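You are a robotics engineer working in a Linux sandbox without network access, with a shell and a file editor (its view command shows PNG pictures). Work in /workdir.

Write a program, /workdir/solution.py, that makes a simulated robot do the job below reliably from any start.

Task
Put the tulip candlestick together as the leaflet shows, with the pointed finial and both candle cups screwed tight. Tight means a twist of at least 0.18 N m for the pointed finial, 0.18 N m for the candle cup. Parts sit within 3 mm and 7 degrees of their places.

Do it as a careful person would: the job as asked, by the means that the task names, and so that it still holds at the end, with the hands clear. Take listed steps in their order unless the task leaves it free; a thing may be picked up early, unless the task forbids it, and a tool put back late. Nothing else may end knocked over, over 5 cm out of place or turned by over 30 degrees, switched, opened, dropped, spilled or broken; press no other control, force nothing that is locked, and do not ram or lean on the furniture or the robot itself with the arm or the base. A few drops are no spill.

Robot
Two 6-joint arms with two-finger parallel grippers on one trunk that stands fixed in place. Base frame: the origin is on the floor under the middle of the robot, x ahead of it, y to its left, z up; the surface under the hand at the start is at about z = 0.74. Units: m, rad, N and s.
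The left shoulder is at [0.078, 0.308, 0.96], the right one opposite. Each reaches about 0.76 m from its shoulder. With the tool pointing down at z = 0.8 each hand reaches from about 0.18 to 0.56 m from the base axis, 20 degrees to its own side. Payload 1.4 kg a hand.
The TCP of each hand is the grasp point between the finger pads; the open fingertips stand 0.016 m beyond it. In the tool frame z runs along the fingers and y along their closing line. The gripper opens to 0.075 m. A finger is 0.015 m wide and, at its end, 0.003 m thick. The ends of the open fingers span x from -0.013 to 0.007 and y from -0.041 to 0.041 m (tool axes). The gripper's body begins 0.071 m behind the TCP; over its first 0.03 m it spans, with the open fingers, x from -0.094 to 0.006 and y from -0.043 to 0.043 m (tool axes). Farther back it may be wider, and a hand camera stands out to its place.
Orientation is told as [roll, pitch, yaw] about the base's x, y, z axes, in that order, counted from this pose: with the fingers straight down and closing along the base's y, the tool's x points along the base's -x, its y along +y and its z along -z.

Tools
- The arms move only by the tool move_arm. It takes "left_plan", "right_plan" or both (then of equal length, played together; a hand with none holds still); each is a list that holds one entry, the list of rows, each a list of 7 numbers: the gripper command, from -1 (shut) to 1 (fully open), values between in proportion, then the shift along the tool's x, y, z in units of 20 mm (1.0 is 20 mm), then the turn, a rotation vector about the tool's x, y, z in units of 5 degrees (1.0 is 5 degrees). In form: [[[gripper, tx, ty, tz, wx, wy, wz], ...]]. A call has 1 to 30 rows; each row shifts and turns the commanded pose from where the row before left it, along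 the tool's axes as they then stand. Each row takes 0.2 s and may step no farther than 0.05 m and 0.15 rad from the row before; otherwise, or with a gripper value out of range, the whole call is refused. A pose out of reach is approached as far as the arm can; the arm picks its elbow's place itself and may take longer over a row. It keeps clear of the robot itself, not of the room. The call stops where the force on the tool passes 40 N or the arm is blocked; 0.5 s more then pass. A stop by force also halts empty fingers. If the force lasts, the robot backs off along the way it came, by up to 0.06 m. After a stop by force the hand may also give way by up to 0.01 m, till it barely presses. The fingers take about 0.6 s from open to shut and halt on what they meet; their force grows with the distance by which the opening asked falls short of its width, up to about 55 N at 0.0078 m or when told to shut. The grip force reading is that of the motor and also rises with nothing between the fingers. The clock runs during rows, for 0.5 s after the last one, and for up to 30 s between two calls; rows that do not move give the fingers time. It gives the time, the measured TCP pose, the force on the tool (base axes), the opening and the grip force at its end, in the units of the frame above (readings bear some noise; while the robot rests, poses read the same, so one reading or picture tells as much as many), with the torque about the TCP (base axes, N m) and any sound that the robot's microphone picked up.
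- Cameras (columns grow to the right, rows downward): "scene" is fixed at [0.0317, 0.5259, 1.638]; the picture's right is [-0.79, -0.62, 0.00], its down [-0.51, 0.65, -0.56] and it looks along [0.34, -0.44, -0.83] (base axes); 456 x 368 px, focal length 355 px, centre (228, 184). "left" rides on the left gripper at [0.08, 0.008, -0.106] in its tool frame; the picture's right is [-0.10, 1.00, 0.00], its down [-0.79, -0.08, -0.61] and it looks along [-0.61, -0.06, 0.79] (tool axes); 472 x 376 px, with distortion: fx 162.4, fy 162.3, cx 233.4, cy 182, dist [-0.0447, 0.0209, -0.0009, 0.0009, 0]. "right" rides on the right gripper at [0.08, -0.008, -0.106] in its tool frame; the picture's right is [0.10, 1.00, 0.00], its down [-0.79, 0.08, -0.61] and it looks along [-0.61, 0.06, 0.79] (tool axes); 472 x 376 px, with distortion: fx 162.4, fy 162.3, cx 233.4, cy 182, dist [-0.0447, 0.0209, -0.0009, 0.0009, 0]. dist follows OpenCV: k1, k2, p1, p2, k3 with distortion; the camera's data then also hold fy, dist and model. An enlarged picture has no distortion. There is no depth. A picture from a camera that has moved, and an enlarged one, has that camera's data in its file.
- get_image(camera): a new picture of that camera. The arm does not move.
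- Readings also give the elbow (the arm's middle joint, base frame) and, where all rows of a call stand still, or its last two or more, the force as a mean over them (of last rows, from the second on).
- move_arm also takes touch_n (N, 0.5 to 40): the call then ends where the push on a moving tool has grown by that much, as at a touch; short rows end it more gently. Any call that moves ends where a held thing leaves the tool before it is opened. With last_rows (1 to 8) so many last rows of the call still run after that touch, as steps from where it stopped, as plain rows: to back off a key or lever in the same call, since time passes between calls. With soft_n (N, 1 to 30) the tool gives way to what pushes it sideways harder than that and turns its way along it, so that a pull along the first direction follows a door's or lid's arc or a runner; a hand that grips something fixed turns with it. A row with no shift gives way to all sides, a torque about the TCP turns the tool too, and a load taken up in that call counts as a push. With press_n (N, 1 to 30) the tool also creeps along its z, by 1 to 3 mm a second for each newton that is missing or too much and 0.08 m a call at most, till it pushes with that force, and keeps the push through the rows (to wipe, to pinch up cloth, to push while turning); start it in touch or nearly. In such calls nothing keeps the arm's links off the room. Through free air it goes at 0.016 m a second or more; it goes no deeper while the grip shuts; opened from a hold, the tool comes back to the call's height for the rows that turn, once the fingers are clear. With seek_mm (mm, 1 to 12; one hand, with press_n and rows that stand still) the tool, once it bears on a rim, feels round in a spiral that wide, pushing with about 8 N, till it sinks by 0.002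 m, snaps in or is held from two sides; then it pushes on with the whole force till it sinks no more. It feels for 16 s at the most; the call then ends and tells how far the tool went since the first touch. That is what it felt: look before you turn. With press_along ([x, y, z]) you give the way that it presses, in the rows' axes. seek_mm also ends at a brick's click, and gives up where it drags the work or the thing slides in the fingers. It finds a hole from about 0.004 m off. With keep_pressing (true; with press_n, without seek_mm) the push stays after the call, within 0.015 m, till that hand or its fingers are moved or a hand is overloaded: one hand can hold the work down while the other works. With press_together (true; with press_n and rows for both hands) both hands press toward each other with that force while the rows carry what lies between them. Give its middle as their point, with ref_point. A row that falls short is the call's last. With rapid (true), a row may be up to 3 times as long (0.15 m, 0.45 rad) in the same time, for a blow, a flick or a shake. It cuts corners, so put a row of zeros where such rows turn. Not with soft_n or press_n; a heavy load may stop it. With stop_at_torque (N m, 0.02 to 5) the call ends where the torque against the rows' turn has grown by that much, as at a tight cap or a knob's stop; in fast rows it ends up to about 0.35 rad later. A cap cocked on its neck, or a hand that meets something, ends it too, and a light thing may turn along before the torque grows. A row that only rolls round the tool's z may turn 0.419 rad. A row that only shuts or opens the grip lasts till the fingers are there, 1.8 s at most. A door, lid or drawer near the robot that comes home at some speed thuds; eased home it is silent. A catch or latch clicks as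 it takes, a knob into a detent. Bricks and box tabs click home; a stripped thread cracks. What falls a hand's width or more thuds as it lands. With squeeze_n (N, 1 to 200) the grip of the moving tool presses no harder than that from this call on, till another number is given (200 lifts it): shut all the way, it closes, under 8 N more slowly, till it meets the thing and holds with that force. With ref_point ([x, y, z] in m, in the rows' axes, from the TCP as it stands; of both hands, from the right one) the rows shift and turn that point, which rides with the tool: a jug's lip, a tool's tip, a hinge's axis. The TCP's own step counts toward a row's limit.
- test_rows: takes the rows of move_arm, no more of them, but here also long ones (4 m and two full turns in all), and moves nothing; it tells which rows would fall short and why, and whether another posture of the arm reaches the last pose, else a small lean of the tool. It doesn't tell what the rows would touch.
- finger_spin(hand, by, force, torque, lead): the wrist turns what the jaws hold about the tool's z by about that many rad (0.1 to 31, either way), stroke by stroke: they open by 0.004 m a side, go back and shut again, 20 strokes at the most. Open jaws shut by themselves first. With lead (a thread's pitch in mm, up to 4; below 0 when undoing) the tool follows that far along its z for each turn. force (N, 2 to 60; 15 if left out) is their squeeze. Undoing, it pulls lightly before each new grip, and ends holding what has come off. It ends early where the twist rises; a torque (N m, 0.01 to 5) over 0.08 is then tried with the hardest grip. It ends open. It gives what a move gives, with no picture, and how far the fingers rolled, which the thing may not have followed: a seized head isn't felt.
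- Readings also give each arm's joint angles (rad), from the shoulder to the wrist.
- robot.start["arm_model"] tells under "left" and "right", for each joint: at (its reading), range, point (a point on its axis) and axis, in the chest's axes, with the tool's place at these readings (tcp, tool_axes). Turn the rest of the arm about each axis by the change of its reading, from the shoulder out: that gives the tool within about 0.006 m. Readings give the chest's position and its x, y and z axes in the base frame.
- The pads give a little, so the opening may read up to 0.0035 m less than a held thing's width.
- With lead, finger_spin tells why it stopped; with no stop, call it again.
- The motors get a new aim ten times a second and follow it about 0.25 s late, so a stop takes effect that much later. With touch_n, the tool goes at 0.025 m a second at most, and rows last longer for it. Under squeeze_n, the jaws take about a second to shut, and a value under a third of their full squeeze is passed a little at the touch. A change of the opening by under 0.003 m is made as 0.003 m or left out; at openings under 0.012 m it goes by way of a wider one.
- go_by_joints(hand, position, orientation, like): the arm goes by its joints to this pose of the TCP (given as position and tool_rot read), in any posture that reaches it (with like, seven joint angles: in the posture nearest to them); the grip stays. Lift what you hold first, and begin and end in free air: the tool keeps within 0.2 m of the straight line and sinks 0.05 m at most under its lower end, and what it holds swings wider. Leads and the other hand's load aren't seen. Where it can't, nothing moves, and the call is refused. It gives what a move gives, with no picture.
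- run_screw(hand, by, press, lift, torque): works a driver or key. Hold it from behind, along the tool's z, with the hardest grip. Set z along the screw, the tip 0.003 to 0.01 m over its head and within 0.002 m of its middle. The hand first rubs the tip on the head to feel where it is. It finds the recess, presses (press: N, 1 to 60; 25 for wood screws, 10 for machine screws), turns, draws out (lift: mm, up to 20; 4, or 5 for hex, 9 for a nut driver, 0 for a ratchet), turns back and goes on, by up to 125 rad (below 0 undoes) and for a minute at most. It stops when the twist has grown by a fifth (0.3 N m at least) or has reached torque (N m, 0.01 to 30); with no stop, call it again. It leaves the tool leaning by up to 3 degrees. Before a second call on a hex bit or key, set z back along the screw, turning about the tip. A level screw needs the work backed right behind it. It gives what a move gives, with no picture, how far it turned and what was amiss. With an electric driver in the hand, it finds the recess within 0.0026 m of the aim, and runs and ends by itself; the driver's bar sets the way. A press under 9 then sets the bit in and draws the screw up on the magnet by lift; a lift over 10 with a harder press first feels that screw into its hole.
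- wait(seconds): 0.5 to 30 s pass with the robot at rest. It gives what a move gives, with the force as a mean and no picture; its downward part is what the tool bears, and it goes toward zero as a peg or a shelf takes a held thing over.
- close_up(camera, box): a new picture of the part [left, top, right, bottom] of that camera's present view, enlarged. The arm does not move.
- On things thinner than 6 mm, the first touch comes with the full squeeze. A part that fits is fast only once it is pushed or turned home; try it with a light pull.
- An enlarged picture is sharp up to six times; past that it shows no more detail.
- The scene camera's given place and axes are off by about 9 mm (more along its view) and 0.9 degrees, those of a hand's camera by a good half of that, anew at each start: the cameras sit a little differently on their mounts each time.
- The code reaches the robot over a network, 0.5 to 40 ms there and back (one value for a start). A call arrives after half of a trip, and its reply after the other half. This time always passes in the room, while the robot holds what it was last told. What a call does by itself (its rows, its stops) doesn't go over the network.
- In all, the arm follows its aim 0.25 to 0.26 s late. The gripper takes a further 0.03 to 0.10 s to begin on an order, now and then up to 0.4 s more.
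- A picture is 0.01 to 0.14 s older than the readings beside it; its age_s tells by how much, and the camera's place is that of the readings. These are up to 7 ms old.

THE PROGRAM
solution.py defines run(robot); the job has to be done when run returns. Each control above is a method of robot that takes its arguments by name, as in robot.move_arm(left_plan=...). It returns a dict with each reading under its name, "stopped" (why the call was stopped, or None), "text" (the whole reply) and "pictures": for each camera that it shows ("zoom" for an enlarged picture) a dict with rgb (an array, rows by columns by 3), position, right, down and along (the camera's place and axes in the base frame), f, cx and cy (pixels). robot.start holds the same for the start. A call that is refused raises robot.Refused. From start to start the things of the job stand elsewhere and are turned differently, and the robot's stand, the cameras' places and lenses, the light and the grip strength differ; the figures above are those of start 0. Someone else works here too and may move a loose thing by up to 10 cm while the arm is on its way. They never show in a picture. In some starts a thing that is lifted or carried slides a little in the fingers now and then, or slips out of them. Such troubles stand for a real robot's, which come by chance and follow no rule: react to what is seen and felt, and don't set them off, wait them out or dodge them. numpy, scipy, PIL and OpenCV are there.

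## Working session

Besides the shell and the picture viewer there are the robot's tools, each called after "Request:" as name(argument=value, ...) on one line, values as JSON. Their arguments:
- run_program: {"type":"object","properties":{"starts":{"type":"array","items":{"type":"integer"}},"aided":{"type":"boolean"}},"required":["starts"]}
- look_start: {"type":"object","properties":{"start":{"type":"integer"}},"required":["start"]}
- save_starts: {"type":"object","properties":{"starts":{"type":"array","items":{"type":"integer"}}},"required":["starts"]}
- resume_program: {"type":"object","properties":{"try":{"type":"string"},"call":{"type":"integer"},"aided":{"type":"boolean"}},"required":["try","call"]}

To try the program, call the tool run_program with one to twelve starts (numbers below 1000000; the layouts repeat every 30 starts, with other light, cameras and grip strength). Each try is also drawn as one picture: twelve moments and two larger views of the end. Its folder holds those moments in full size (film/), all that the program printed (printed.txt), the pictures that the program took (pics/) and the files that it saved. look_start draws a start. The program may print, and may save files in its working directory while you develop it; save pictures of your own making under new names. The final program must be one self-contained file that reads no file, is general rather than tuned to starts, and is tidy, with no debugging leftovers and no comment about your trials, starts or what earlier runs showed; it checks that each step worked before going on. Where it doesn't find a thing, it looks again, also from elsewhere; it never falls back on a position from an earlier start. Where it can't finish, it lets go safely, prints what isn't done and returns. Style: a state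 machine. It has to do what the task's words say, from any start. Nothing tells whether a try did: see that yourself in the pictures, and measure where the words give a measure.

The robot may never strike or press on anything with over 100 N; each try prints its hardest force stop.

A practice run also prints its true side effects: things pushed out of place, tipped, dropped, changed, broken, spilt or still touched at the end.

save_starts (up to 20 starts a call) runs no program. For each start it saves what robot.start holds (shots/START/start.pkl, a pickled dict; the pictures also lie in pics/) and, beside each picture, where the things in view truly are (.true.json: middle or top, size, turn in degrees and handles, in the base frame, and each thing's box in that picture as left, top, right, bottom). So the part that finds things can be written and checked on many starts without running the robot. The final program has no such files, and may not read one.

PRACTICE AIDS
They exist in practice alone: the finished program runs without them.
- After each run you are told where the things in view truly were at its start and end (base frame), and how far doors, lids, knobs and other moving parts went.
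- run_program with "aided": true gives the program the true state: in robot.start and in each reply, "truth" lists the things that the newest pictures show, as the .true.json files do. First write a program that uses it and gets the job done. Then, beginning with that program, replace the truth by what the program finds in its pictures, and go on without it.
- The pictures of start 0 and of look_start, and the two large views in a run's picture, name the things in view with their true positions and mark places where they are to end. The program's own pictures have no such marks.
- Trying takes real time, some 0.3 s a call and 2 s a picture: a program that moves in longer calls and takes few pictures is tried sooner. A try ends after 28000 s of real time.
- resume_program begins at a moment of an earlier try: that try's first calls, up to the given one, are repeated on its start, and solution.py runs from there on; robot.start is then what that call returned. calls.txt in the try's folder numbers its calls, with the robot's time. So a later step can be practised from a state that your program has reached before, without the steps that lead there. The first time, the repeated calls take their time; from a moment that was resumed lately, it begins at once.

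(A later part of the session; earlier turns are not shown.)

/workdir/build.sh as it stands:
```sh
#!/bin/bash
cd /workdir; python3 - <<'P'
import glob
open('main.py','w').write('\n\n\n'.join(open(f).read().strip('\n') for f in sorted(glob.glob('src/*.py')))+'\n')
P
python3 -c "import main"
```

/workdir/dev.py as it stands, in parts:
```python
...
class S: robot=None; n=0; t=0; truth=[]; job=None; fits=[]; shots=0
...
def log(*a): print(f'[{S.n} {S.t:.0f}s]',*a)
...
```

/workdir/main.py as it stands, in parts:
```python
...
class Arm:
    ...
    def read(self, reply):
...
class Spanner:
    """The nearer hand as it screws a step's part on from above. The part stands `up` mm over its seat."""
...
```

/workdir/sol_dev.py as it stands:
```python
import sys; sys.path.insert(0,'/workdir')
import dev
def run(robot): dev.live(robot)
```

Request:
run_program(starts=[1057,73,74,75,77,78,79,80], aided=true)

```text
start 1057: the program ran to its end; ended at 1166 s after 1251 calls; force stops 0; side effects: none; picture: runs/053_start1057/film.png
truly, at the start (base frame, m): candlestick foot middle [0.539, 0.062, 0.8], turned -116.0 degrees; red glass ball middle [0.326, 0.445, 0.767], turned -86.0 degrees; brass collar middle [0.332, 0.366, 0.758], turned -86.0 degrees; candlestick arm middle [0.454, 0.277, 0.764], turned 4.0 degrees; drip dish middle [0.516, 0.459, 0.754], turned -86.0 degrees; short candle middle [0.418, -0.2, 0.778], turned -93.0 degrees; tulip shade middle [0.523, -0.206, 0.792], turned -93.0 degrees; drip dish middle [0.552, 0.378, 0.754], turned -86.0 degrees; short candle middle [0.412, -0.311, 0.778], turned -93.0 degrees; tulip shade middle [0.516, -0.318, 0.792], turned -93.0 degrees; pointed finial middle [0.417, 0.372, 0.768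], turned -86.0 degrees; candle cup middle [0.328, -0.195, 0.766], turned -93.0 degrees; candle cup middle [0.322, -0.306, 0.766], turned -93.0 degrees; right candlestick tray middle [0.435, -0.257, 0.747], turned -93.0 degrees; left candlestick tray middle [0.447, 0.365, 0.747], turned -86.0 degrees; yellow t-shirt middle [0.451, -0.559, 0.773], its own corners (two of the hem, then the upper outer ends) [[0.387, -0.554, 0.741], [0.425, -0.564, 0.741], [0.476, -0.652, 0.741], [0.401, -0.48, 0.741]], the middle of its top edge [0.548, -0.575, 0.741], 22% lying open
truly, at the end (base frame, m): candlestick foot middle [0.349, 0.023, 0.8], turned -102.0 degrees; red glass ball middle [0.35, 0.022, 0.789], turned -158.0 degrees; brass collar middle [0.35, 0.023, 0.822], turned -144.0 degrees; candlestick arm middle [0.349, 0.022, 0.852], turned -102.0 degrees; drip dish middle [0.331, -0.062, 0.856], turned -158.0 degrees; short candle middle [0.331, -0.061, 0.907], turned -65.0 degrees; tulip shade middle [0.33, -0.061, 0.921], turned -62.0 degrees; drip dish middle [0.367, 0.104, 0.856], turned -128.0 degrees; tulip shade middle [0.368, 0.106, 0.921], turned -37.0 degrees; pointed finial middle [0.349, 0.023, 0.87], turned -154.0 degrees; candle cup middle [0.331, -0.061, 0.876], turned -82.0 degrees; candle cup middle [0.367, 0.105, 0.876], turned 66.0 degrees; right candlestick tray middle [0.435, -0.257, 0.747], turned -93.0 degrees; left candlestick tray middle [0.447, 0.365, 0.747], turned -86.0 degrees; yellow t-shirt middle [0.451, -0.559, 0.773], its own corners (two of the hem, then the upper outer ends) [[0.387, -0.554, 0.741], [0.425, -0.564, 0.741], [0.476, -0.652, 0.741], [0.401, -0.48, 0.741]], the middle of its top edge [0.548, -0.575, 0.741], 22% lying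 open
The candlestick is complete.
[1251 1166s] END real 1429 tests 98

start 73: the program ran to its end; ended at 1370 s after 1440 calls; force stops 0; side effects: none; picture: runs/053_start73/film.png
truly, at the start (base frame, m): candlestick foot middle [0.581, 0.07, 0.8], turned -117.0 degrees; red glass ball middle [0.352, 0.439, 0.767], turned -86.0 degrees; brass collar middle [0.357, 0.36, 0.758], turned -86.0 degrees; candlestick arm middle [0.478, 0.27, 0.764], turned 4.0 degrees; drip dish middle [0.541, 0.452, 0.754], turned -86.0 degrees; short candle middle [0.449, -0.2, 0.778], turned -96.0 degrees; tulip shade middle [0.553, -0.211, 0.792], turned -96.0 degrees; drip dish middle [0.577, 0.37, 0.754], turned -86.0 degrees; short candle middle [0.438, -0.311, 0.778], turned -96.0 degrees; tulip shade middle [0.542, -0.322, 0.792], turned -96.0 degrees; pointed finial middle [0.442, 0.366, 0.768], turned -86.0 degrees; candle cup middle [0.359, -0.191, 0.766], turned -96.0 degrees; candle cup middle [0.348, -0.302, 0.766], turned -96.0 degrees; right candlestick tray middle [0.463, -0.258, 0.747], turned -96.0 degrees; left candlestick tray middle [0.472, 0.359, 0.747], turned -86.0 degrees; yellow t-shirt middle [0.501, -0.559, 0.773], its own corners (two of the hem, then the upper outer ends) [[0.437, -0.554, 0.741], [0.475, -0.564, 0.741], [0.526, -0.652, 0.741], [0.451, -0.48, 0.741]], the middle of its top edge [0.598, -0.575, 0.741], 22% lying open
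truly, at the end (base frame, m): candlestick foot middle [0.352, 0.018, 0.8], turned -102.0 degrees; red glass ball middle [0.353, 0.018, 0.789], turned -159.0 degrees; brass collar middle [0.352, 0.018, 0.822], turned -145.0 degrees; candlestick arm middle [0.352, 0.017, 0.852], turned -102.0 degrees; drip dish middle [0.335, -0.066, 0.856], turned -138.0 degrees; tulip shade middle [0.334, -0.066, 0.921], turned -67.0 degrees; drip dish middle [0.369, 0.101, 0.856], turned -137.0 degrees; tulip shade middle [0.369, 0.101, 0.921], turned -41.0 degrees; pointed finial middle [0.352, 0.018, 0.87], turned -158.0 degrees; candle cup middle [0.334, -0.066, 0.876], turned -82.0 degrees; candle cup middle [0.369, 0.1, 0.876], turned -58.0 degrees; left candlestick tray middle [0.472, 0.359, 0.747], turned -86.0 degrees; right candlestick tray middle [0.463, -0.258, 0.747], turned -96.0 degrees; yellow t-shirt middle [0.501, -0.559, 0.773], its own corners (two of the hem, then the upper outer ends) [[0.437, -0.554, 0.741], [0.475, -0.564, 0.741], [0.526, -0.652, 0.741], [0.451, -0.48, 0.741]], the middle of its top edge [0.598, -0.575, 0.741], 22% lying open
Setback: the left arm was stopped: stopped in row 5 (left hand): the h
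Setback: the right arm was stopped: stopped in row 5 (right hand): the
Setback: the right arm was stopped: stopped in row 5 (right hand): the
The candlestick is complete.
[1440 1370s] END real 1617 tests 119

start 74: the program ran to its end; ended at 1150 s after 1242 calls; force stops 0; side effects: none; picture: runs/053_start74/film.png
truly, at the start (base frame, m): candlestick foot middle [0.572, 0.043, 0.8], turned -98.0 degrees; red glass ball middle [0.347, 0.471, 0.767], turned -89.0 degrees; brass collar middle [0.349, 0.392, 0.758], turned -89.0 degrees; candlestick arm middle [0.465, 0.296, 0.764], turned 1.0 degrees; drip dish middle [0.537, 0.474, 0.754], turned -89.0 degrees; short candle middle [0.463, -0.212, 0.778], turned -89.0 degrees; tulip shade middle [0.568, -0.211, 0.792], turned -89.0 degrees; drip dish middle [0.569, 0.391, 0.754], turned -89.0 degrees; short candle middle [0.464, -0.324, 0.778], turned -89.0 degrees; tulip shade middle [0.569, -0.323, 0.792], turned -89.0 degrees; pointed finial middle [0.434, 0.393, 0.768], turned -89.0 degrees; candle cup middle [0.373, -0.213, 0.766], turned -89.0 degrees; candle cup middle [0.374, -0.325, 0.766], turned -89.0 degrees; left candlestick tray middle [0.464, 0.384, 0.747], turned -89.0 degrees; yellow t-shirt middle [0.501, -0.559, 0.773], its own corners (two of the hem, then the upper outer ends) [[0.437, -0.554, 0.741], [0.475, -0.564, 0.741], [0.526, -0.652, 0.741], [0.451, -0.48, 0.741]], the middle of its top edge [0.598, -0.575, 0.741], 22% lying open; right candlestick tray middle [0.484, -0.268, 0.747], turned -89.0 degrees
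truly, at the end (base frame, m): candlestick foot middle [0.343, 0.021, 0.8], turned -87.0 degrees; red glass ball middle [0.344, 0.021, 0.789], turned -164.0 degrees; brass collar middle [0.344, 0.021, 0.822], turned -152.0 degrees; candlestick arm middle [0.343, 0.02, 0.852], turned -87.0 degrees; drip dish middle [0.347, -0.064, 0.856], turned -160.0 degrees; tulip shade middle [0.34, 0.106, 0.921], turned -48.0 degrees; drip dish middle [0.339, 0.105, 0.856], turned -134.0 degrees; short candle middle [0.347, -0.065, 0.907], turned -44.0 degrees; tulip shade middle [0.347, -0.064, 0.921], turned -47.0 degrees; pointed finial middle [0.343, 0.021, 0.87], turned -163.0 degrees; candle cup middle [0.34, 0.105, 0.876], turned -60.0 degrees; candle cup middle [0.347, -0.065, 0.876], turned -54.0 degrees; right candlestick tray middle [0.484, -0.268, 0.747], turned -89.0 degrees; left candlestick tray middle [0.464, 0.384, 0.747], turned -89.0 degrees; yellow t-shirt middle [0.501, -0.559, 0.773], its own corners (two of the hem, then the upper outer ends) [[0.437, -0.554, 0.741], [0.475, -0.564, 0.741], [0.526, -0.652, 0.741], [0.451, -0.48, 0.741]], the middle of its top edge [0.598, -0.575, 0.741], 22% lying open
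The candlestick is complete.
[1242 1150s] END real 1413 tests 87

start 75: the program ran to its end; ended at 1110 s after 1249 calls; force stops 0; side effects: none; picture: runs/053_start75/film.png
truly, at the start (base frame, m): candlestick foot middle [0.495, -0.013, 0.8], turned -81.0 degrees; red glass ball middle [0.31, 0.417, 0.767], turned -93.0 degrees; brass collar middle [0.306, 0.338, 0.758], turned -93.0 degrees; candlestick arm middle [0.415, 0.234, 0.764], turned -3.0 degrees; drip dish middle [0.5, 0.406, 0.754], turned -93.0 degrees; short candle middle [0.399, -0.261, 0.778], turned -93.0 degrees; tulip shade middle [0.504, -0.266, 0.792], turned -93.0 degrees; drip dish middle [0.525, 0.321, 0.754], turned -93.0 degrees; short candle middle [0.393, -0.372, 0.778], turned -93.0 degrees; tulip shade middle [0.498, -0.378, 0.792], turned -93.0 degrees; pointed finial middle [0.391, 0.334, 0.768], turned -93.0 degrees; candle cup middle [0.309, -0.256, 0.766], turned -93.0 degrees; candle cup middle [0.303, -0.368, 0.766], turned -93.0 degrees; left candlestick tray middle [0.42, 0.323, 0.747], turned -93.0 degrees; right candlestick tray middle [0.416, -0.318, 0.747], turned -93.0 degrees; yellow t-shirt middle [0.451, -0.609, 0.773], its own corners (two of the hem, then the upper outer ends) [[0.387, -0.604, 0.741], [0.425, -0.614, 0.741], [0.476, -0.702, 0.741], [0.401, -0.53, 0.741]], the middle of its top edge [0.548, -0.625, 0.741], 22% lying open
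truly, at the end (base frame, m): candlestick foot middle [0.344, -0.02, 0.8], turned -87.0 degrees; red glass ball middle [0.344, -0.019, 0.789], turned -166.0 degrees; brass collar middle [0.343, -0.02, 0.822], turned -151.0 degrees; candlestick arm middle [0.343, -0.02, 0.852], turned -88.0 degrees; drip dish middle [0.347, -0.105, 0.856], turned 161.0 degrees; tulip shade middle [0.347, -0.105, 0.921], turned -62.0 degrees; drip dish middle [0.34, 0.064, 0.856], turned -135.0 degrees; tulip shade middle [0.34, 0.065, 0.921], turned -23.0 degrees; pointed finial middle [0.344, -0.02, 0.87], turned -163.0 degrees; candle cup middle [0.347, -0.105, 0.876], turned -77.0 degrees; candle cup middle [0.34, 0.064, 0.876], turned -33.0 degrees; right candlestick tray middle [0.416, -0.318, 0.747], turned -93.0 degrees; left candlestick tray middle [0.42, 0.323, 0.747], turned -93.0 degrees; yellow t-shirt middle [0.451, -0.609, 0.773], its own corners (two of the hem, then the upper outer ends) [[0.387, -0.604, 0.741], [0.425, -0.614, 0.741], [0.476, -0.702, 0.741], [0.401, -0.53, 0.741]], the middle of its top edge [0.548, -0.625, 0.741], 22% lying open
The candlestick is complete.
[1249 1110s] END real 1384 tests 112

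start 77: the program ran to its end; ended at 1282 s after 1418 calls; force stops 0; side effects: none; picture: runs/053_start77/film.png
truly, at the start (base frame, m): candlestick foot middle [0.487, 0.001, 0.8], turned -74.0 degrees; red glass ball middle [0.358, 0.424, 0.767], turned -103.0 degrees; brass collar middle [0.34, 0.347, 0.758], turned -103.0 degrees; candlestick arm middle [0.43, 0.226, 0.764], turned -13.0 degrees; drip dish middle [0.543, 0.381, 0.754], turned -103.0 degrees; short candle middle [0.393, -0.252, 0.778], turned -92.0 degrees; tulip shade middle [0.498, -0.256, 0.792], turned -92.0 degrees; drip dish middle [0.553, 0.293, 0.754], turned -103.0 degrees; short candle middle [0.389, -0.364, 0.778], turned -92.0 degrees; tulip shade middle [0.494, -0.368, 0.792], turned -92.0 degrees; pointed finial middle [0.423, 0.328, 0.768], turned -103.0 degrees; candle cup middle [0.303, -0.249, 0.766], turned -92.0 degrees; candle cup middle [0.299, -0.361, 0.766], turned -92.0 degrees; right candlestick tray middle [0.411, -0.309, 0.747], turned -92.0 degrees; left candlestick tray middle [0.45, 0.312, 0.747], turned -103.0 degrees; yellow t-shirt middle [0.451, -0.609, 0.773], its own corners (two of the hem, then the upper outer ends) [[0.387, -0.604, 0.741], [0.425, -0.614, 0.741], [0.476, -0.702, 0.741], [0.401, -0.53, 0.741]], the middle of its top edge [0.548, -0.625, 0.741], 22% lying open
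truly, at the end (base frame, m): candlestick foot middle [0.34, 0.015, 0.8], turned -79.0 degrees; red glass ball middle [0.34, 0.014, 0.789], turned -174.0 degrees; brass collar middle [0.34, 0.014, 0.822], turned -159.0 degrees; candlestick arm middle [0.34, 0.014, 0.852], turned -80.0 degrees; drip dish middle [0.355, -0.069, 0.856], turned 174.0 degrees; tulip shade middle [0.355, -0.069, 0.921], turned -60.0 degrees; drip dish middle [0.324, 0.097, 0.856], turned -142.0 degrees; tulip shade middle [0.325, 0.098, 0.921], turned -28.0 degrees; pointed finial middle [0.34, 0.015, 0.87], turned -167.0 degrees; candle cup middle [0.354, -0.07, 0.876], turned -76.0 degrees; candle cup middle [0.325, 0.098, 0.876], turned -29.0 degrees; right candlestick tray middle [0.411, -0.309, 0.747], turned -92.0 degrees; left candlestick tray middle [0.45, 0.312, 0.747], turned -103.0 degrees; yellow t-shirt middle [0.451, -0.609, 0.773], its own corners (two of the hem, then the upper outer ends) [[0.387, -0.604, 0.741], [0.425, -0.614, 0.741], [0.476, -0.702, 0.741], [0.401, -0.53, 0.741]], the middle of its top edge [0.548, -0.625, 0.741], 22% lying open
Setback: the left arm was stopped: stopped in row 5 (left hand): the h
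The candlestick is complete.
[1418 1282s] END real 1546 tests 118

start 78: the program ran to its end; ended at 1252 s after 1308 calls; force stops 0; side effects: none; picture: runs/053_start78/film.png
truly, at the start (base frame, m): candlestick foot middle [0.586, 0.051, 0.8], turned -116.0 degrees; red glass ball middle [0.376, 0.482, 0.767], turned -89.0 degrees; brass collar middle [0.378, 0.403, 0.758], turned -89.0 degrees; candlestick arm middle [0.496, 0.309, 0.764], turned 1.0 degrees; drip dish middle [0.566, 0.487, 0.754], turned -89.0 degrees; short candle middle [0.428, -0.229, 0.778], turned -89.0 degrees; tulip shade middle [0.533, -0.228, 0.792], turned -89.0 degrees; drip dish middle [0.598, 0.404, 0.754], turned -89.0 degrees; short candle middle [0.429, -0.341, 0.778], turned -89.0 degrees; tulip shade middle [0.534, -0.34, 0.792], turned -89.0 degrees; pointed finial middle [0.463, 0.406, 0.768], turned -89.0 degrees; candle cup middle [0.338, -0.23, 0.766], turned -89.0 degrees; candle cup middle [0.339, -0.342, 0.766], turned -89.0 degrees; right candlestick tray middle [0.449, -0.285, 0.747], turned -89.0 degrees; left candlestick tray middle [0.493, 0.397, 0.747], turned -89.0 degrees; yellow t-shirt middle [0.501, -0.559, 0.773], its own corners (two of the hem, then the upper outer ends) [[0.437, -0.554, 0.741], [0.475, -0.564, 0.741], [0.526, -0.652, 0.741], [0.451, -0.48, 0.741]], the middle of its top edge [0.598, -0.575, 0.741], 22% lying open
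truly, at the end (base frame, m): candlestick foot middle [0.342, 0.019, 0.8], turned -101.0 degrees; red glass ball middle [0.343, 0.019, 0.789], turned -165.0 degrees; brass collar middle [0.342, 0.019, 0.822], turned -153.0 degrees; candlestick arm middle [0.343, 0.019, 0.852], turned -101.0 degrees; drip dish middle [0.327, -0.065, 0.856], turned 176.0 degrees; tulip shade middle [0.359, 0.103, 0.921], turned -50.0 degrees; drip dish middle [0.359, 0.101, 0.856], turned -135.0 degrees; tulip shade middle [0.327, -0.064, 0.921], turned -42.0 degrees; pointed finial middle [0.342, 0.019, 0.87], turned -162.0 degrees; candle cup middle [0.359, 0.102, 0.876], turned -62.0 degrees; candle cup middle [0.326, -0.065, 0.876], turned -45.0 degrees; right candlestick tray middle [0.449, -0.285, 0.747], turned -89.0 degrees; left candlestick tray middle [0.493, 0.397, 0.747], turned -89.0 degrees; yellow t-shirt middle [0.501, -0.559, 0.773], its own corners (two of the hem, then the upper outer ends) [[0.437, -0.554, 0.741], [0.475, -0.564, 0.741], [0.526, -0.652, 0.741], [0.451, -0.48, 0.741]], the middle of its top edge [0.598, -0.575, 0.741], 22% lying open
The candlestick is complete.
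[1308 1252s] END real 1511 tests 114

start 79: the program ran to its end; ended at 1122 s after 1234 calls; force stops 0; side effects: none; picture: runs/053_start79/film.png
truly, at the start (base frame, m): candlestick foot middle [0.532, 0.08, 0.8], turned -95.0 degrees; red glass ball middle [0.339, 0.429, 0.767], turned -80.0 degrees; brass collar middle [0.352, 0.351, 0.758], turned -80.0 degrees; candlestick arm middle [0.482, 0.274, 0.764], turned 10.0 degrees; drip dish middle [0.526, 0.46, 0.754], turned -80.0 degrees; short candle middle [0.467, -0.204, 0.778], turned -90.0 degrees; tulip shade middle [0.572, -0.205, 0.792], turned -90.0 degrees; drip dish middle [0.57, 0.383, 0.754], turned -80.0 degrees; short candle middle [0.467, -0.316, 0.778], turned -90.0 degrees; tulip shade middle [0.572, -0.316, 0.792], turned -90.0 degrees; pointed finial middle [0.436, 0.365, 0.768], turned -80.0 degrees; candle cup middle [0.377, -0.203, 0.766], turned -90.0 degrees; candle cup middle [0.377, -0.315, 0.766], turned -90.0 degrees; left candlestick tray middle [0.467, 0.361, 0.747], turned -80.0 degrees; right candlestick tray middle [0.487, -0.26, 0.747], turned -90.0 degrees
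truly, at the end (base frame, m): candlestick foot middle [0.349, 0.025, 0.8], turned -88.0 degrees; red glass ball middle [0.349, 0.025, 0.789], turned -150.0 degrees; brass collar middle [0.35, 0.025, 0.822], turned -135.0 degrees; candlestick arm middle [0.35, 0.026, 0.852], turned -89.0 degrees; drip dish middle [0.351, -0.06, 0.856], turned -130.0 degrees; tulip shade middle [0.352, -0.06, 0.921], turned -60.0 degrees; drip dish middle [0.348, 0.11, 0.856], turned -129.0 degrees; tulip shade middle [0.348, 0.111, 0.921], turned -33.0 degrees; pointed finial middle [0.349, 0.025, 0.87], turned -150.0 degrees; candle cup middle [0.352, -0.059, 0.876], turned -76.0 degrees; candle cup middle [0.347, 0.111, 0.876], turned -39.0 degrees; right candlestick tray middle [0.487, -0.26, 0.747], turned -90.0 degrees; left candlestick tray middle [0.467, 0.361, 0.747], turned -80.0 degrees; yellow t-shirt middle [0.501, -0.559, 0.773], its own corners (two of the hem, then the upper outer ends) [[0.437, -0.554, 0.741], [0.475, -0.564, 0.741], [0.526, -0.652, 0.741], [0.451, -0.48, 0.741]], the middle of its top edge [0.598, -0.575, 0.741], 22% lying open
The candlestick is complete.
[1234 1122s] END real 1387 tests 90

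start 80: the program ran to its end; ended at 1109 s after 1223 calls; force stops 0; side effects: none; picture: runs/053_start80/film.png
truly, at the start (base frame, m): candlestick foot middle [0.586, 0.051, 0.8], turned -109.0 degrees; red glass ball middle [0.367, 0.457, 0.767], turned -99.0 degrees; brass collar middle [0.355, 0.378, 0.758], turned -99.0 degrees; candlestick arm middle [0.454, 0.265, 0.764], turned -9.0 degrees; drip dish middle [0.555, 0.428, 0.754], turned -99.0 degrees; short candle middle [0.433, -0.212, 0.778], turned -88.0 degrees; tulip shade middle [0.538, -0.209, 0.792], turned -88.0 degrees; drip dish middle [0.572, 0.341, 0.754], turned -99.0 degrees; short candle middle [0.437, -0.324, 0.778], turned -88.0 degrees; tulip shade middle [0.542, -0.321, 0.792], turned -88.0 degrees; pointed finial middle [0.439, 0.366, 0.768], turned -99.0 degrees; candle cup middle [0.344, -0.215, 0.766], turned -88.0 degrees; candle cup middle [0.347, -0.326, 0.766], turned -88.0 degrees; left candlestick tray middle [0.468, 0.352, 0.747], turned -99.0 degrees; yellow t-shirt middle [0.501, -0.559, 0.773], its own corners (two of the hem, then the upper outer ends) [[0.437, -0.554, 0.741], [0.475, -0.564, 0.741], [0.526, -0.652, 0.741], [0.451, -0.48, 0.741]], the middle of its top edge [0.598, -0.575, 0.741], 22% lying open; right candlestick tray middle [0.455, -0.267, 0.747], turned -88.0 degrees
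truly, at the end (base frame, m): candlestick foot middle [0.352, 0.015, 0.8], turned -84.0 degrees; red glass ball middle [0.352, 0.015, 0.789], turned -174.0 degrees; brass collar middle [0.353, 0.015, 0.822], turned -161.0 degrees; candlestick arm middle [0.353, 0.015, 0.852], turned -84.0 degrees; drip dish middle [0.362, -0.07, 0.856], turned 174.0 degrees; tulip shade middle [0.344, 0.1, 0.921], turned -47.0 degrees; drip dish middle [0.344, 0.1, 0.856], turned -141.0 degrees; tulip shade middle [0.362, -0.069, 0.921], turned -48.0 degrees; pointed finial middle [0.352, 0.015, 0.87], turned -171.0 degrees; candle cup middle [0.344, 0.099, 0.876], turned -61.0 degrees; candle cup middle [0.362, -0.07, 0.876], turned -55.0 degrees; right candlestick tray middle [0.455, -0.267, 0.747], turned -88.0 degrees; left candlestick tray middle [0.468, 0.352, 0.747], turned -99.0 degrees; yellow t-shirt middle [0.501, -0.559, 0.773], its own corners (two of the hem, then the upper outer ends) [[0.437, -0.554, 0.741], [0.475, -0.564, 0.741], [0.526, -0.652, 0.741], [0.451, -0.48, 0.741]], the middle of its top edge [0.598, -0.575, 0.741], 22% lying open
The candlestick is complete.
[1223 1109s] END real 1367 tests 96
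```

```bash
cd /workdir; cp main.py solution.py; cat > st.py <<'P'
import glob,re,sys
import numpy as np
for f in sorted(glob.glob(f'runs/{sys.argv[1]}*/log.txt')):
    t=open(f).read(); out=[]
    for blk in t.split('== screw ')[1:]:
        blk=blk.split('==')[0]
        d=[np.array(m.split(),float) for m in re.findall(r'drift \[([^\]]*)\]',blk)]
        ups=[m.split()[2] for m in re.findall(r'meas \[([^\]]*)\]',blk)]
        out.append(f"{blk[:3]} n{len(d)} dz {[float(x[2]) for x in d[:3]]} up {'/'.join(ups[:3])}")
    print(f[9:-8],'tests-short',t.count('TEST'),'TEXT',t.count('TEXT'),' | '.join(out))
P
python3 st.py 053
```

```text
start1057 tests-short 0 TEXT 3 fin n11 dz [-0.3, -0.5, -0.8] up 6.2/4.7/2.9 | can n8 dz [-0.2, -0.9, -0.5] up 4.1/2.3/0.7 | can n8 dz [-0.7, -1.5, -1.6] up 4./2.3/0.4
start73 tests-short 0 TEXT 6 fin n11 dz [0.2, -0.8, -0.8] up 6.1/4.5/2.9 | can n8 dz [-1.0, -1.8, -2.0] up 3.8/2.2/0.6 | can n8 dz [-0.8, -0.9, -0.9] up 4./2.2/0.5
start74 tests-short 0 TEXT 3 fin n11 dz [-0.1, -0.5, 0.1] up 6.1/4.4/2.7 | can n8 dz [0.1, -0.4, -0.4] up 3.8/1.6/0. | can n8 dz [-1.1, -1.4, -1.1] up 3.4/2.3/0.6
start75 tests-short 0 TEXT 3 fin n11 dz [-0.9, -1.4, -1.3] up 6.1/4.1/2.4 | can n8 dz [-1.0, -1.1, -1.4] up 4./2.3/0.5 | can n8 dz [-0.9, -1.2, -1.1] up 4./2.2/0.5
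start77 tests-short 0 TEXT 4 fin n11 dz [0.0, -0.7, -0.3] up 6./4.6/2.8 | can n8 dz [-1.0, -0.7, -0.8] up 3.9/2.3/0.5 | can n8 dz [-0.8, -1.0, 0.1] up 3.3/2.3/0.5
start78 tests-short 0 TEXT 3 fin n11 dz [-0.2, -1.2, -1.1] up 6.1/4.5/2.8 | can n8 dz [-1.3, -0.6, -0.9] up 4.1/2.4/0.7 | can n8 dz [-1.9, -1.3, -0.3] up 3.5/2.3/0.6
start79 tests-short 0 TEXT 3 fin n11 dz [-0.6, -1.2, -1.0] up 6.3/4.8/3. | can n8 dz [-1.1, -1.2, -0.8] up 3.9/2.3/0.6 | can n8 dz [-1.3, -1.3, -2.2] up 3.9/2.3/0.6
start80 tests-short 0 TEXT 3 fin n11 dz [0.3, -0.9, -0.9] up 6.1/4.4/2.6 | can n8 dz [-0.9, -0.7, -0.9] up 3.9/1.7/0. | can n8 dz [-0.9, -1.2, -0.7] up 3.3/2.1/0.4
```

```bash
cd /workdir; cmp main.py solution.py && echo same; ./build.sh; cmp main.py solution.py && echo same-after-build; ls runs | tail -10 | tr '\n' ' '; diff <(cat tmp/solution_v6.py) main.py | grep -c '^[<>]'; cat drops2.py
```

```text
same
same-after-build
051_start72 052_start72 053_start1057 053_start73 053_start74 053_start75 053_start77 053_start78 053_start79 053_start80 68
# dev only: opens the fingers during a lift or a carry, in randomly chosen steps
PLAN={}; RNG=[]
_oldfollow=Arm.follow
def follow(a,path,*x,**k):
    j=S.job; names=[sys._getframe(i).f_code.co_name for i in (1,2,3,4)]
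    if not RNG:
        RNG.append(np.random.default_rng(int(abs(a.robot.start['left_position'][0])*1e4)+CONF.get('seed',0)))
        for key in RNG[0].choice(CONF.get('keys',range(12)),CONF['count'],replace=False): PLAN[int(key)]=('lift' if RNG[0].random()<CONF.get('lift',0.35) else 'carry',RNG[0].uniform(*CONF.get('when',(0.1,0.95))))
        log('PLAN',PLAN)
    key=len(j.built); where='lift' if 'lift_clear' in names and 'fetch' in names else 'carry' if names[:2]==['travel','place'] else None
    if a.load and key in PLAN and PLAN[key][0]==where and len(path)>3:
        share=PLAN.pop(key)[1]; n=min(int(len(path)*share),24) if where=='carry' else max(0,len(path)-2-int(share*2))
        real=a.robot.r
        class Opener:
            Refused=real.Refused
            def move_arm(s,**kw):
                for row in kw[a.side+'_plan'][0][n:]: row[0]=1.0
                return real.move_arm(**kw)
        a.robot.r=Opener()
        try: _oldfollow(a,path[:n+4])
        finally: a.robot.r=real
        log('DROPPED',j.step.kind.name,where,'at',mm(a.true(path[n])[:3,3]))
        raise Setback('injected drop '+j.step.kind.name)
    return _oldfollow(a,path,*x,**k)
Arm.follow=follow
```

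```bash
cd /workdir; cp main.py tmp/solution_v7.py; cat drops2.py > rise.py; cat >> rise.py <<'P'
RISEN=set(); _oldroll=Spanner.roll
def roll(sp,end,stride,rise=0,**k):
    key=sp.kind.name
    if 'stop_at_torque' in k and key not in RISEN:
        RISEN.add(key); rise=float(np.random.default_rng(S.n).uniform(8,22)); log('RISE',key,round(rise))
    return _oldroll(sp,end,stride,rise,**k)
Spanner.roll=roll
P
echo '{"patience":12,"real":9000,"script":"rise.py","count":2,"seed":11,"lift":0.4,"when":[0.05,0.4]}' > conf.json; cp sol_dev.py solution.py
```

```text
(no output)
```

Request:
run_program(starts=[72,81,82,83,84,85,86,87], aided=true)

```text
start 72: the program ran to its end; ended at 1320 s after 1391 calls; force stops 0; side effects: none; picture: runs/054_start72/film.png
truly, at the start (base frame, m): candlestick foot middle [0.474, 0.073, 0.8], turned -75.0 degrees; red glass ball middle [0.276, 0.458, 0.767], turned -94.0 degrees; brass collar middle [0.269, 0.38, 0.758], turned -94.0 degrees; candlestick arm middle [0.377, 0.273, 0.764], turned -4.0 degrees; drip dish middle [0.465, 0.444, 0.754], turned -94.0 degrees; short candle middle [0.366, -0.225, 0.778], turned -86.0 degrees; tulip shade middle [0.471, -0.218, 0.792], turned -86.0 degrees; drip dish middle [0.488, 0.358, 0.754], turned -94.0 degrees; short candle middle [0.374, -0.337, 0.778], turned -86.0 degrees; tulip shade middle [0.478, -0.329, 0.792], turned -86.0 degrees; pointed finial middle [0.354, 0.373, 0.768], turned -94.0 degrees; candle cup middle [0.276, -0.232, 0.766], turned -86.0 degrees; candle cup middle [0.284, -0.343, 0.766], turned -86.0 degrees; right candlestick tray middle [0.39, -0.28, 0.747], turned -86.0 degrees; left candlestick tray middle [0.383, 0.361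, 0.747], turned -94.0 degrees; yellow t-shirt middle [0.401, -0.559, 0.773], its own corners (two of the hem, then the upper outer ends) [[0.337, -0.554, 0.741], [0.375, -0.564, 0.741], [0.426, -0.652, 0.741], [0.351, -0.48, 0.741]], the middle of its top edge [0.498, -0.575, 0.741], 22% lying open
truly, at the end (base frame, m): candlestick foot middle [0.332, 0.02, 0.8], turned -100.0 degrees; red glass ball middle [0.333, 0.02, 0.789], turned -156.0 degrees; brass collar middle [0.333, 0.019, 0.822], turned -161.0 degrees; candlestick arm middle [0.333, 0.02, 0.852], turned -100.0 degrees; drip dish middle [0.318, -0.064, 0.856], turned 172.0 degrees; tulip shade middle [0.348, 0.104, 0.921], turned -48.0 degrees; drip dish middle [0.347, 0.104, 0.856], turned -136.0 degrees; tulip shade middle [0.318, -0.063, 0.921], turned -35.0 degrees; pointed finial middle [0.332, 0.02, 0.87], turned -168.0 degrees; candle cup middle [0.348, 0.104, 0.876], turned 58.0 degrees; candle cup middle [0.318, -0.063, 0.876], turned -40.0 degrees; right candlestick tray middle [0.39, -0.28, 0.747], turned -86.0 degrees; left candlestick tray middle [0.383, 0.361, 0.747], turned -94.0 degrees; yellow t-shirt middle [0.401, -0.559, 0.773], its own corners (two of the hem, then the upper outer ends) [[0.337, -0.554, 0.741], [0.375, -0.564, 0.741], [0.426, -0.652, 0.741], [0.351, -0.48, 0.741]], the middle of its top edge [0.498, -0.575, 0.741], 22% lying open
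The candlestick is complete.
[1391 1320s] END real 1471 tests 145

start 81: the program ran to its end; ended at 1273 s after 1391 calls; force stops 0; side effects: none; picture: runs/054_start81/film.png
truly, at the start (base frame, m): candlestick foot middle [0.573, 0.047, 0.8], turned -82.0 degrees; red glass ball middle [0.372, 0.433, 0.767], turned -81.0 degrees; brass collar middle [0.384, 0.354, 0.758], turned -81.0 degrees; candlestick arm middle [0.513, 0.276, 0.764], turned 9.0 degrees; drip dish middle [0.56, 0.462, 0.754], turned -81.0 degrees; short candle middle [0.433, -0.202, 0.778], turned -90.0 degrees; tulip shade middle [0.538, -0.203, 0.792], turned -90.0 degrees; drip dish middle [0.602, 0.384, 0.754], turned -81.0 degrees; short candle middle [0.432, -0.314, 0.778], turned -90.0 degrees; tulip shade middle [0.537, -0.314, 0.792], turned -90.0 degrees; pointed finial middle [0.468, 0.367, 0.768], turned -81.0 degrees; candle cup middle [0.343, -0.202, 0.766], turned -90.0 degrees; candle cup middle [0.342, -0.313, 0.766], turned -90.0 degrees; left candlestick tray middle [0.499, 0.363, 0.747], turned -81.0 degrees; right candlestick tray middle [0.453, -0.258, 0.747], turned -90.0 degrees
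truly, at the end (base frame, m): candlestick foot middle [0.337, 0.013, 0.8], turned -97.0 degrees; red glass ball middle [0.338, 0.012, 0.789], turned -154.0 degrees; brass collar middle [0.337, 0.012, 0.822], turned -140.0 degrees; candlestick arm middle [0.337, 0.012, 0.852], turned -98.0 degrees; drip dish middle [0.326, -0.073, 0.856], turned 164.0 degrees; tulip shade middle [0.349, 0.097, 0.921], turned -50.0 degrees; drip dish middle [0.349, 0.096, 0.856], turned -128.0 degrees; tulip shade middle [0.326, -0.072, 0.921], turned -48.0 degrees; pointed finial middle [0.337, 0.013, 0.87], turned -153.0 degrees; candle cup middle [0.349, 0.097, 0.876], turned -66.0 degrees; candle cup middle [0.326, -0.072, 0.876], turned -57.0 degrees; right candlestick tray middle [0.453, -0.258, 0.747], turned -90.0 degrees; left candlestick tray middle [0.499, 0.363, 0.747], turned -81.0 degrees; yellow t-shirt middle [0.501, -0.559, 0.773], its own corners (two of the hem, then the upper outer ends) [[0.437, -0.554, 0.741], [0.475, -0.564, 0.741], [0.526, -0.652, 0.741], [0.451, -0.48, 0.741]], the middle of its top edge [0.598, -0.575, 0.741], 22% lying open
The candlestick is complete.
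[1391 1273s] END real 1404 tests 121

start 82: the program ran to its end; ended at 1398 s after 1523 calls; force stops 0; side effects: none; picture: runs/054_start82/film.png
truly, at the start (base frame, m): candlestick foot middle [0.537, 0.059, 0.8], turned -113.0 degrees; red glass ball middle [0.291, 0.43, 0.767], turned -81.0 degrees; brass collar middle [0.303, 0.352, 0.758], turned -81.0 degrees; candlestick arm middle [0.432, 0.273, 0.764], turned 9.0 degrees; drip dish middle [0.479, 0.459, 0.754], turned -81.0 degrees; short candle middle [0.384, -0.222, 0.778], turned -86.0 degrees; tulip shade middle [0.489, -0.214, 0.792], turned -86.0 degrees; drip dish middle [0.521, 0.381, 0.754], turned -81.0 degrees; short candle middle [0.393, -0.333, 0.778], turned -86.0 degrees; tulip shade middle [0.498, -0.325, 0.792], turned -86.0 degrees; pointed finial middle [0.387, 0.365, 0.768], turned -81.0 degrees; candle cup middle [0.294, -0.229, 0.766], turned -86.0 degrees; candle cup middle [0.303, -0.34, 0.766], turned -86.0 degrees; right candlestick tray middle [0.408, -0.276, 0.747], turned -86.0 degrees; left candlestick tray middle [0.418, 0.36, 0.747], turned -81.0 degrees; yellow t-shirt middle [0.451, -0.559, 0.773], its own corners (two of the hem, then the upper outer ends) [[0.387, -0.554, 0.741], [0.425, -0.564, 0.741], [0.476, -0.652, 0.741], [0.401, -0.48, 0.741]], the middle of its top edge [0.548, -0.575, 0.741], 22% lying open
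truly, at the end (base frame, m): candlestick foot middle [0.358, 0.009, 0.8], turned -101.0 degrees; red glass ball middle [0.359, 0.008, 0.789], turned -159.0 degrees; brass collar middle [0.359, 0.009, 0.822], turned -142.0 degrees; candlestick arm middle [0.358, 0.009, 0.852], turned -102.0 degrees; drip dish middle [0.342, -0.074, 0.856], turned 178.0 degrees; tulip shade middle [0.376, 0.092, 0.921], turned -129.0 degrees; drip dish middle [0.376, 0.092, 0.856], turned -128.0 degrees; short candle middle [0.341, -0.074, 0.907], turned -41.0 degrees; tulip shade middle [0.341, -0.074, 0.921], turned -40.0 degrees; pointed finial middle [0.358, 0.009, 0.87], turned -154.0 degrees; candle cup middle [0.341, -0.074, 0.876], turned -65.0 degrees; candle cup middle [0.375, 0.092, 0.876], turned -38.0 degrees; right candlestick tray middle [0.408, -0.276, 0.747], turned -86.0 degrees; left candlestick tray middle [0.418, 0.36, 0.747], turned -81.0 degrees; yellow t-shirt middle [0.451, -0.559, 0.773], its own corners (two of the hem, then the upper outer ends) [[0.387, -0.554, 0.741], [0.425, -0.564, 0.741], [0.476, -0.652, 0.741], [0.401, -0.48, 0.741]], the middle of its top edge [0.548, -0.575, 0.741], 22% lying open
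Setback: the candle cup is not where it was
Setback: the shade has to be taken anew
The candlestick is complete.
[1523 1398s] END real 1603 tests 168

start 83: the program ran to its end; ended at 1287 s after 1401 calls; force stops 0; side effects: none; picture: runs/054_start83/film.png
truly, at the start (base frame, m): candlestick foot middle [0.548, 0.064, 0.8], turned -85.0 degrees; red glass ball middle [0.348, 0.479, 0.767], turned -89.0 degrees; brass collar middle [0.35, 0.4, 0.758], turned -89.0 degrees; candlestick arm middle [0.467, 0.305, 0.764], turned 1.0 degrees; drip dish middle [0.538, 0.483, 0.754], turned -89.0 degrees; short candle middle [0.445, -0.214, 0.778], turned -84.0 degrees; tulip shade middle [0.549, -0.203, 0.792], turned -84.0 degrees; drip dish middle [0.57, 0.4, 0.754], turned -89.0 degrees; short candle middle [0.456, -0.325, 0.778], turned -84.0 degrees; tulip shade middle [0.561, -0.314, 0.792], turned -84.0 degrees; pointed finial middle [0.435, 0.402, 0.768], turned -89.0 degrees; candle cup middle [0.355, -0.223, 0.766], turned -84.0 degrees; candle cup middle [0.367, -0.334, 0.766], turned -84.0 degrees; left candlestick tray middle [0.465, 0.393, 0.747], turned -89.0 degrees; yellow t-shirt middle [0.501, -0.559, 0.773], its own corners (two of the hem, then the upper outer ends) [[0.437, -0.554, 0.741], [0.475, -0.564, 0.741], [0.526, -0.652, 0.741], [0.451, -0.48, 0.741]], the middle of its top edge [0.598, -0.575, 0.741], 22% lying open; right candlestick tray middle [0.47, -0.267, 0.747], turned -84.0 degrees
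truly, at the end (base frame, m): candlestick foot middle [0.352, 0.018, 0.8], turned -95.0 degrees; red glass ball middle [0.353, 0.017, 0.789], turned -169.0 degrees; brass collar middle [0.353, 0.018, 0.822], turned -154.0 degrees; candlestick arm middle [0.352, 0.018, 0.852], turned -95.0 degrees; drip dish middle [0.346, -0.067, 0.856], turned -161.0 degrees; tulip shade middle [0.36, 0.103, 0.921], turned -43.0 degrees; drip dish middle [0.361, 0.102, 0.856], turned -136.0 degrees; short candle middle [0.345, -0.067, 0.907], turned -40.0 degrees; tulip shade middle [0.346, -0.066, 0.921], turned -43.0 degrees; pointed finial middle [0.352, 0.018, 0.87], turned -166.0 degrees; candle cup middle [0.36, 0.103, 0.876], turned -57.0 degrees; candle cup middle [0.345, -0.067, 0.876], turned -60.0 degrees; right candlestick tray middle [0.47, -0.267, 0.747], turned -84.0 degrees; left candlestick tray middle [0.465, 0.393, 0.747], turned -89.0 degrees; yellow t-shirt middle [0.501, -0.559, 0.773], its own corners (two of the hem, then the upper outer ends) [[0.437, -0.554, 0.741], [0.475, -0.564, 0.741], [0.526, -0.652, 0.741], [0.451, -0.48, 0.741]], the middle of its top edge [0.598, -0.575, 0.741], 22% lying open
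Setback: the candle cup is not where it was
The candlestick is complete.
[1401 1287s] END real 1426 tests 124

start 84: the program ran to its end; ended at 1317 s after 1465 calls; force stops 0; side effects: none; picture: runs/054_start84/film.png
truly, at the start (base frame, m): candlestick foot middle [0.53, 0.02, 0.8], turned -122.0 degrees; red glass ball middle [0.324, 0.421, 0.767], turned -92.0 degrees; brass collar middle [0.321, 0.342, 0.758], turned -92.0 degrees; candlestick arm middle [0.432, 0.24, 0.764], turned -2.0 degrees; drip dish middle [0.514, 0.413, 0.754], turned -92.0 degrees; short candle middle [0.408, -0.26, 0.778], turned -92.0 degrees; tulip shade middle [0.513, -0.264, 0.792], turned -92.0 degrees; drip dish middle [0.541, 0.328, 0.754], turned -92.0 degrees; short candle middle [0.404, -0.372, 0.778], turned -92.0 degrees; tulip shade middle [0.509, -0.375, 0.792], turned -92.0 degrees; pointed finial middle [0.406, 0.338, 0.768], turned -92.0 degrees; candle cup middle [0.318, -0.257, 0.766], turned -92.0 degrees; candle cup middle [0.314, -0.368, 0.766], turned -92.0 degrees; left candlestick tray middle [0.436, 0.328, 0.747], turned -92.0 degrees; yellow t-shirt middle [0.451, -0.609, 0.773], its own corners (two of the hem, then the upper outer ends) [[0.387, -0.604, 0.741], [0.425, -0.614, 0.741], [0.476, -0.702, 0.741], [0.401, -0.53, 0.741]], the middle of its top edge [0.548, -0.625, 0.741], 22% lying open; right candlestick tray middle [0.426, -0.316, 0.747], turned -92.0 degrees
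truly, at the end (base frame, m): candlestick foot middle [0.357, 0.019, 0.8], turned -105.0 degrees; red glass ball middle [0.357, 0.02, 0.789], turned -164.0 degrees; brass collar middle [0.357, 0.019, 0.822], turned -151.0 degrees; candlestick arm middle [0.357, 0.019, 0.852], turned -105.0 degrees; drip dish middle [0.335, -0.063, 0.856], turned 176.0 degrees; tulip shade middle [0.335, -0.063, 0.921], turned -53.0 degrees; drip dish middle [0.379, 0.1, 0.856], turned -130.0 degrees; tulip shade middle [0.379, 0.102, 0.921], turned -26.0 degrees; pointed finial middle [0.357, 0.019, 0.87], turned -158.0 degrees; candle cup middle [0.335, -0.063, 0.876], turned -67.0 degrees; candle cup middle [0.379, 0.101, 0.876], turned 84.0 degrees; right candlestick tray middle [0.426, -0.316, 0.747], turned -92.0 degrees; left candlestick tray middle [0.436, 0.328, 0.747], turned -92.0 degrees; yellow t-shirt middle [0.451, -0.609, 0.773], its own corners (two of the hem, then the upper outer ends) [[0.387, -0.604, 0.741], [0.425, -0.614, 0.741], [0.476, -0.702, 0.741], [0.401, -0.53, 0.741]], the middle of its top edge [0.548, -0.625, 0.741], 22% lying open
Setback: the left arm was stopped: stopped in row 5 (left hand): the h
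The candlestick is complete.
[1465 1317s] END real 1464 tests 134

start 85: the program ran to its end; ended at 1625 s after 1762 calls; force stops 0; side effects: none; picture: runs/054_start85/film.png
truly, at the start (base frame, m): candlestick foot middle [0.556, 0.083, 0.8], turned -94.0 degrees; red glass ball middle [0.36, 0.476, 0.767], turned -84.0 degrees; brass collar middle [0.369, 0.398, 0.758], turned -84.0 degrees; candlestick arm middle [0.494, 0.313, 0.764], turned 6.0 degrees; drip dish middle [0.549, 0.497, 0.754], turned -84.0 degrees; short candle middle [0.431, -0.225, 0.778], turned -90.0 degrees; tulip shade middle [0.536, -0.225, 0.792], turned -90.0 degrees; drip dish middle [0.588, 0.418, 0.754], turned -84.0 degrees; short candle middle [0.431, -0.337, 0.778], turned -90.0 degrees; tulip shade middle [0.536, -0.336, 0.792], turned -90.0 degrees; pointed finial middle [0.453, 0.407, 0.768], turned -84.0 degrees; candle cup middle [0.341, -0.225, 0.766], turned -90.0 degrees; candle cup middle [0.341, -0.337, 0.766], turned -90.0 degrees; left candlestick tray middle [0.484, 0.401, 0.747], turned -84.0 degrees; right candlestick tray middle [0.451, -0.281, 0.747], turned -90.0 degrees
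truly, at the end (base frame, m): candlestick foot middle [0.351, -0.01, 0.8], turned -83.0 degrees; red glass ball middle [0.351, -0.011, 0.789], turned -162.0 degrees; brass collar middle [0.35, -0.01, 0.822], turned -152.0 degrees; candlestick arm middle [0.351, -0.01, 0.852], turned -83.0 degrees; drip dish middle [0.361, -0.094, 0.856], turned -159.0 degrees; tulip shade middle [0.341, 0.075, 0.921], turned -45.0 degrees; drip dish middle [0.341, 0.074, 0.856], turned -147.0 degrees; tulip shade middle [0.362, -0.094, 0.921], turned -50.0 degrees; pointed finial middle [0.351, -0.01, 0.87], turned -162.0 degrees; candle cup middle [0.341, 0.074, 0.876], turned -60.0 degrees; candle cup middle [0.362, -0.095, 0.876], turned -56.0 degrees; right candlestick tray middle [0.449, -0.285, 0.747], turned -89.0 degrees; left candlestick tray middle [0.484, 0.401, 0.747], turned -84.0 degrees; yellow t-shirt middle [0.501, -0.559, 0.773], its own corners (two of the hem, then the upper outer ends) [[0.437, -0.554, 0.741], [0.475, -0.564, 0.741], [0.526, -0.652, 0.741], [0.451, -0.48, 0.741]], the middle of its top edge [0.598, -0.575, 0.741], 22% lying open
Setback: the left arm was stopped: stopped in row 5 (left hand): the h
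Setback: the drip dish is not where it was
Setback: the left arm was stopped: stopped in row 4 (left hand): the h
Setback: the drip dish is not where it was
The candlestick is complete.
[1762 1625s] END real 1726 tests 170

start 86: the program ran to its end; ended at 1236 s after 1365 calls; force stops 0; side effects: none; picture: runs/054_start86/film.png
truly, at the start (base frame, m): candlestick foot middle [0.595, 0.036, 0.8], turned -110.0 degrees; red glass ball middle [0.36, 0.421, 0.767], turned -97.0 degrees; brass collar middle [0.35, 0.343, 0.758], turned -97.0 degrees; candlestick arm middle [0.452, 0.232, 0.764], turned -7.0 degrees; drip dish middle [0.548, 0.398, 0.754], turned -97.0 degrees; short candle middle [0.427, -0.253, 0.778], turned -92.0 degrees; tulip shade middle [0.532, -0.256, 0.792], turned -92.0 degrees; drip dish middle [0.568, 0.311, 0.754], turned -97.0 degrees; short candle middle [0.424, -0.365, 0.778], turned -92.0 degrees; tulip shade middle [0.529, -0.368, 0.792], turned -92.0 degrees; pointed finial middle [0.434, 0.332, 0.768], turned -97.0 degrees; candle cup middle [0.337, -0.251, 0.766], turned -92.0 degrees; candle cup middle [0.334, -0.362, 0.766], turned -92.0 degrees; right candlestick tray middle [0.445, -0.309, 0.747], turned -92.0 degrees; left candlestick tray middle [0.463, 0.32, 0.747], turned -97.0 degrees
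truly, at the end (base frame, m): candlestick foot middle [0.342, 0.02, 0.8], turned -86.0 degrees; red glass ball middle [0.342, 0.02, 0.789], turned -163.0 degrees; brass collar middle [0.343, 0.021, 0.822], turned -152.0 degrees; candlestick arm middle [0.342, 0.02, 0.852], turned -86.0 degrees; drip dish middle [0.348, -0.065, 0.856], turned -159.0 degrees; short candle middle [0.348, -0.064, 0.907], turned -60.0 degrees; tulip shade middle [0.349, -0.064, 0.921], turned -58.0 degrees; drip dish middle [0.337, 0.105, 0.856], turned -134.0 degrees; short candle middle [0.336, 0.105, 0.907], turned -27.0 degrees; tulip shade middle [0.337, 0.105, 0.921], turned -30.0 degrees; pointed finial middle [0.342, 0.02, 0.87], turned -160.0 degrees; candle cup middle [0.348, -0.064, 0.876], turned -72.0 degrees; candle cup middle [0.336, 0.105, 0.876], turned -35.0 degrees; right candlestick tray middle [0.445, -0.309, 0.747], turned -92.0 degrees; left candlestick tray middle [0.463, 0.32, 0.747], turned -97.0 degrees; yellow t-shirt middle [0.501, -0.609, 0.773], its own corners (two of the hem, then the upper outer ends) [[0.437, -0.604, 0.741], [0.475, -0.614, 0.741], [0.526, -0.702, 0.741], [0.451, -0.53, 0.741]], the middle of its top edge [0.598, -0.625, 0.741], 22% lying open
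The candlestick is complete.
[1365 1236s] END real 1364 tests 114

start 87: the program ran to its end; ended at 1311 s after 1469 calls; force stops 0; side effects: none; picture: runs/054_start87/film.png
truly, at the start (base frame, m): candlestick foot middle [0.574, 0.077, 0.8], turned -77.0 degrees; red glass ball middle [0.398, 0.455, 0.767], turned -99.0 degrees; brass collar middle [0.385, 0.377, 0.758], turned -99.0 degrees; candlestick arm middle [0.484, 0.262, 0.764], turned -9.0 degrees; drip dish middle [0.585, 0.425, 0.754], turned -99.0 degrees; short candle middle [0.447, -0.204, 0.778], turned -97.0 degrees; tulip shade middle [0.551, -0.217, 0.792], turned -97.0 degrees; drip dish middle [0.602, 0.338, 0.754], turned -99.0 degrees; short candle middle [0.433, -0.315, 0.778], turned -97.0 degrees; tulip shade middle [0.537, -0.328, 0.792], turned -97.0 degrees; pointed finial middle [0.469, 0.363, 0.768], turned -99.0 degrees; candle cup middle [0.358, -0.192, 0.766], turned -97.0 degrees; candle cup middle [0.344, -0.303, 0.766], turned -97.0 degrees; right candlestick tray middle [0.46, -0.262, 0.747], turned -97.0 degrees; left candlestick tray middle [0.497, 0.35, 0.747], turned -99.0 degrees; yellow t-shirt middle [0.501, -0.559, 0.773], its own corners (two of the hem, then the upper outer ends) [[0.437, -0.554, 0.741], [0.475, -0.564, 0.741], [0.526, -0.652, 0.741], [0.451, -0.48, 0.741]], the middle of its top edge [0.598, -0.575, 0.741], 22% lying open
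truly, at the end (base frame, m): candlestick foot middle [0.349, 0.018, 0.8], turned -95.0 degrees; red glass ball middle [0.349, 0.018, 0.789], turned -170.0 degrees; brass collar middle [0.349, 0.017, 0.822], turned -153.0 degrees; candlestick arm middle [0.349, 0.017, 0.852], turned -95.0 degrees; drip dish middle [0.342, -0.067, 0.856], turned 173.0 degrees; tulip shade middle [0.341, -0.067, 0.921], turned -66.0 degrees; drip dish middle [0.357, 0.101, 0.856], turned -138.0 degrees; tulip shade middle [0.358, 0.102, 0.921], turned -40.0 degrees; pointed finial middle [0.349, 0.018, 0.87], turned -168.0 degrees; candle cup middle [0.341, -0.067, 0.876], turned -87.0 degrees; candle cup middle [0.357, 0.102, 0.876], turned -54.0 degrees; right candlestick tray middle [0.46, -0.262, 0.747], turned -97.0 degrees; left candlestick tray middle [0.497, 0.35, 0.747], turned -99.0 degrees; yellow t-shirt middle [0.501, -0.559, 0.773], its own corners (two of the hem, then the upper outer ends) [[0.437, -0.554, 0.741], [0.475, -0.564, 0.741], [0.526, -0.652, 0.741], [0.451, -0.48, 0.741]], the middle of its top edge [0.598, -0.575, 0.741], 22% lying open
Setback: the candle has to be taken anew
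The candlestick is complete.
[1469 1311s] END real 1455 tests 122
```

```bash
cd /workdir; cp main.py solution.py
```

```text
(no output)
```

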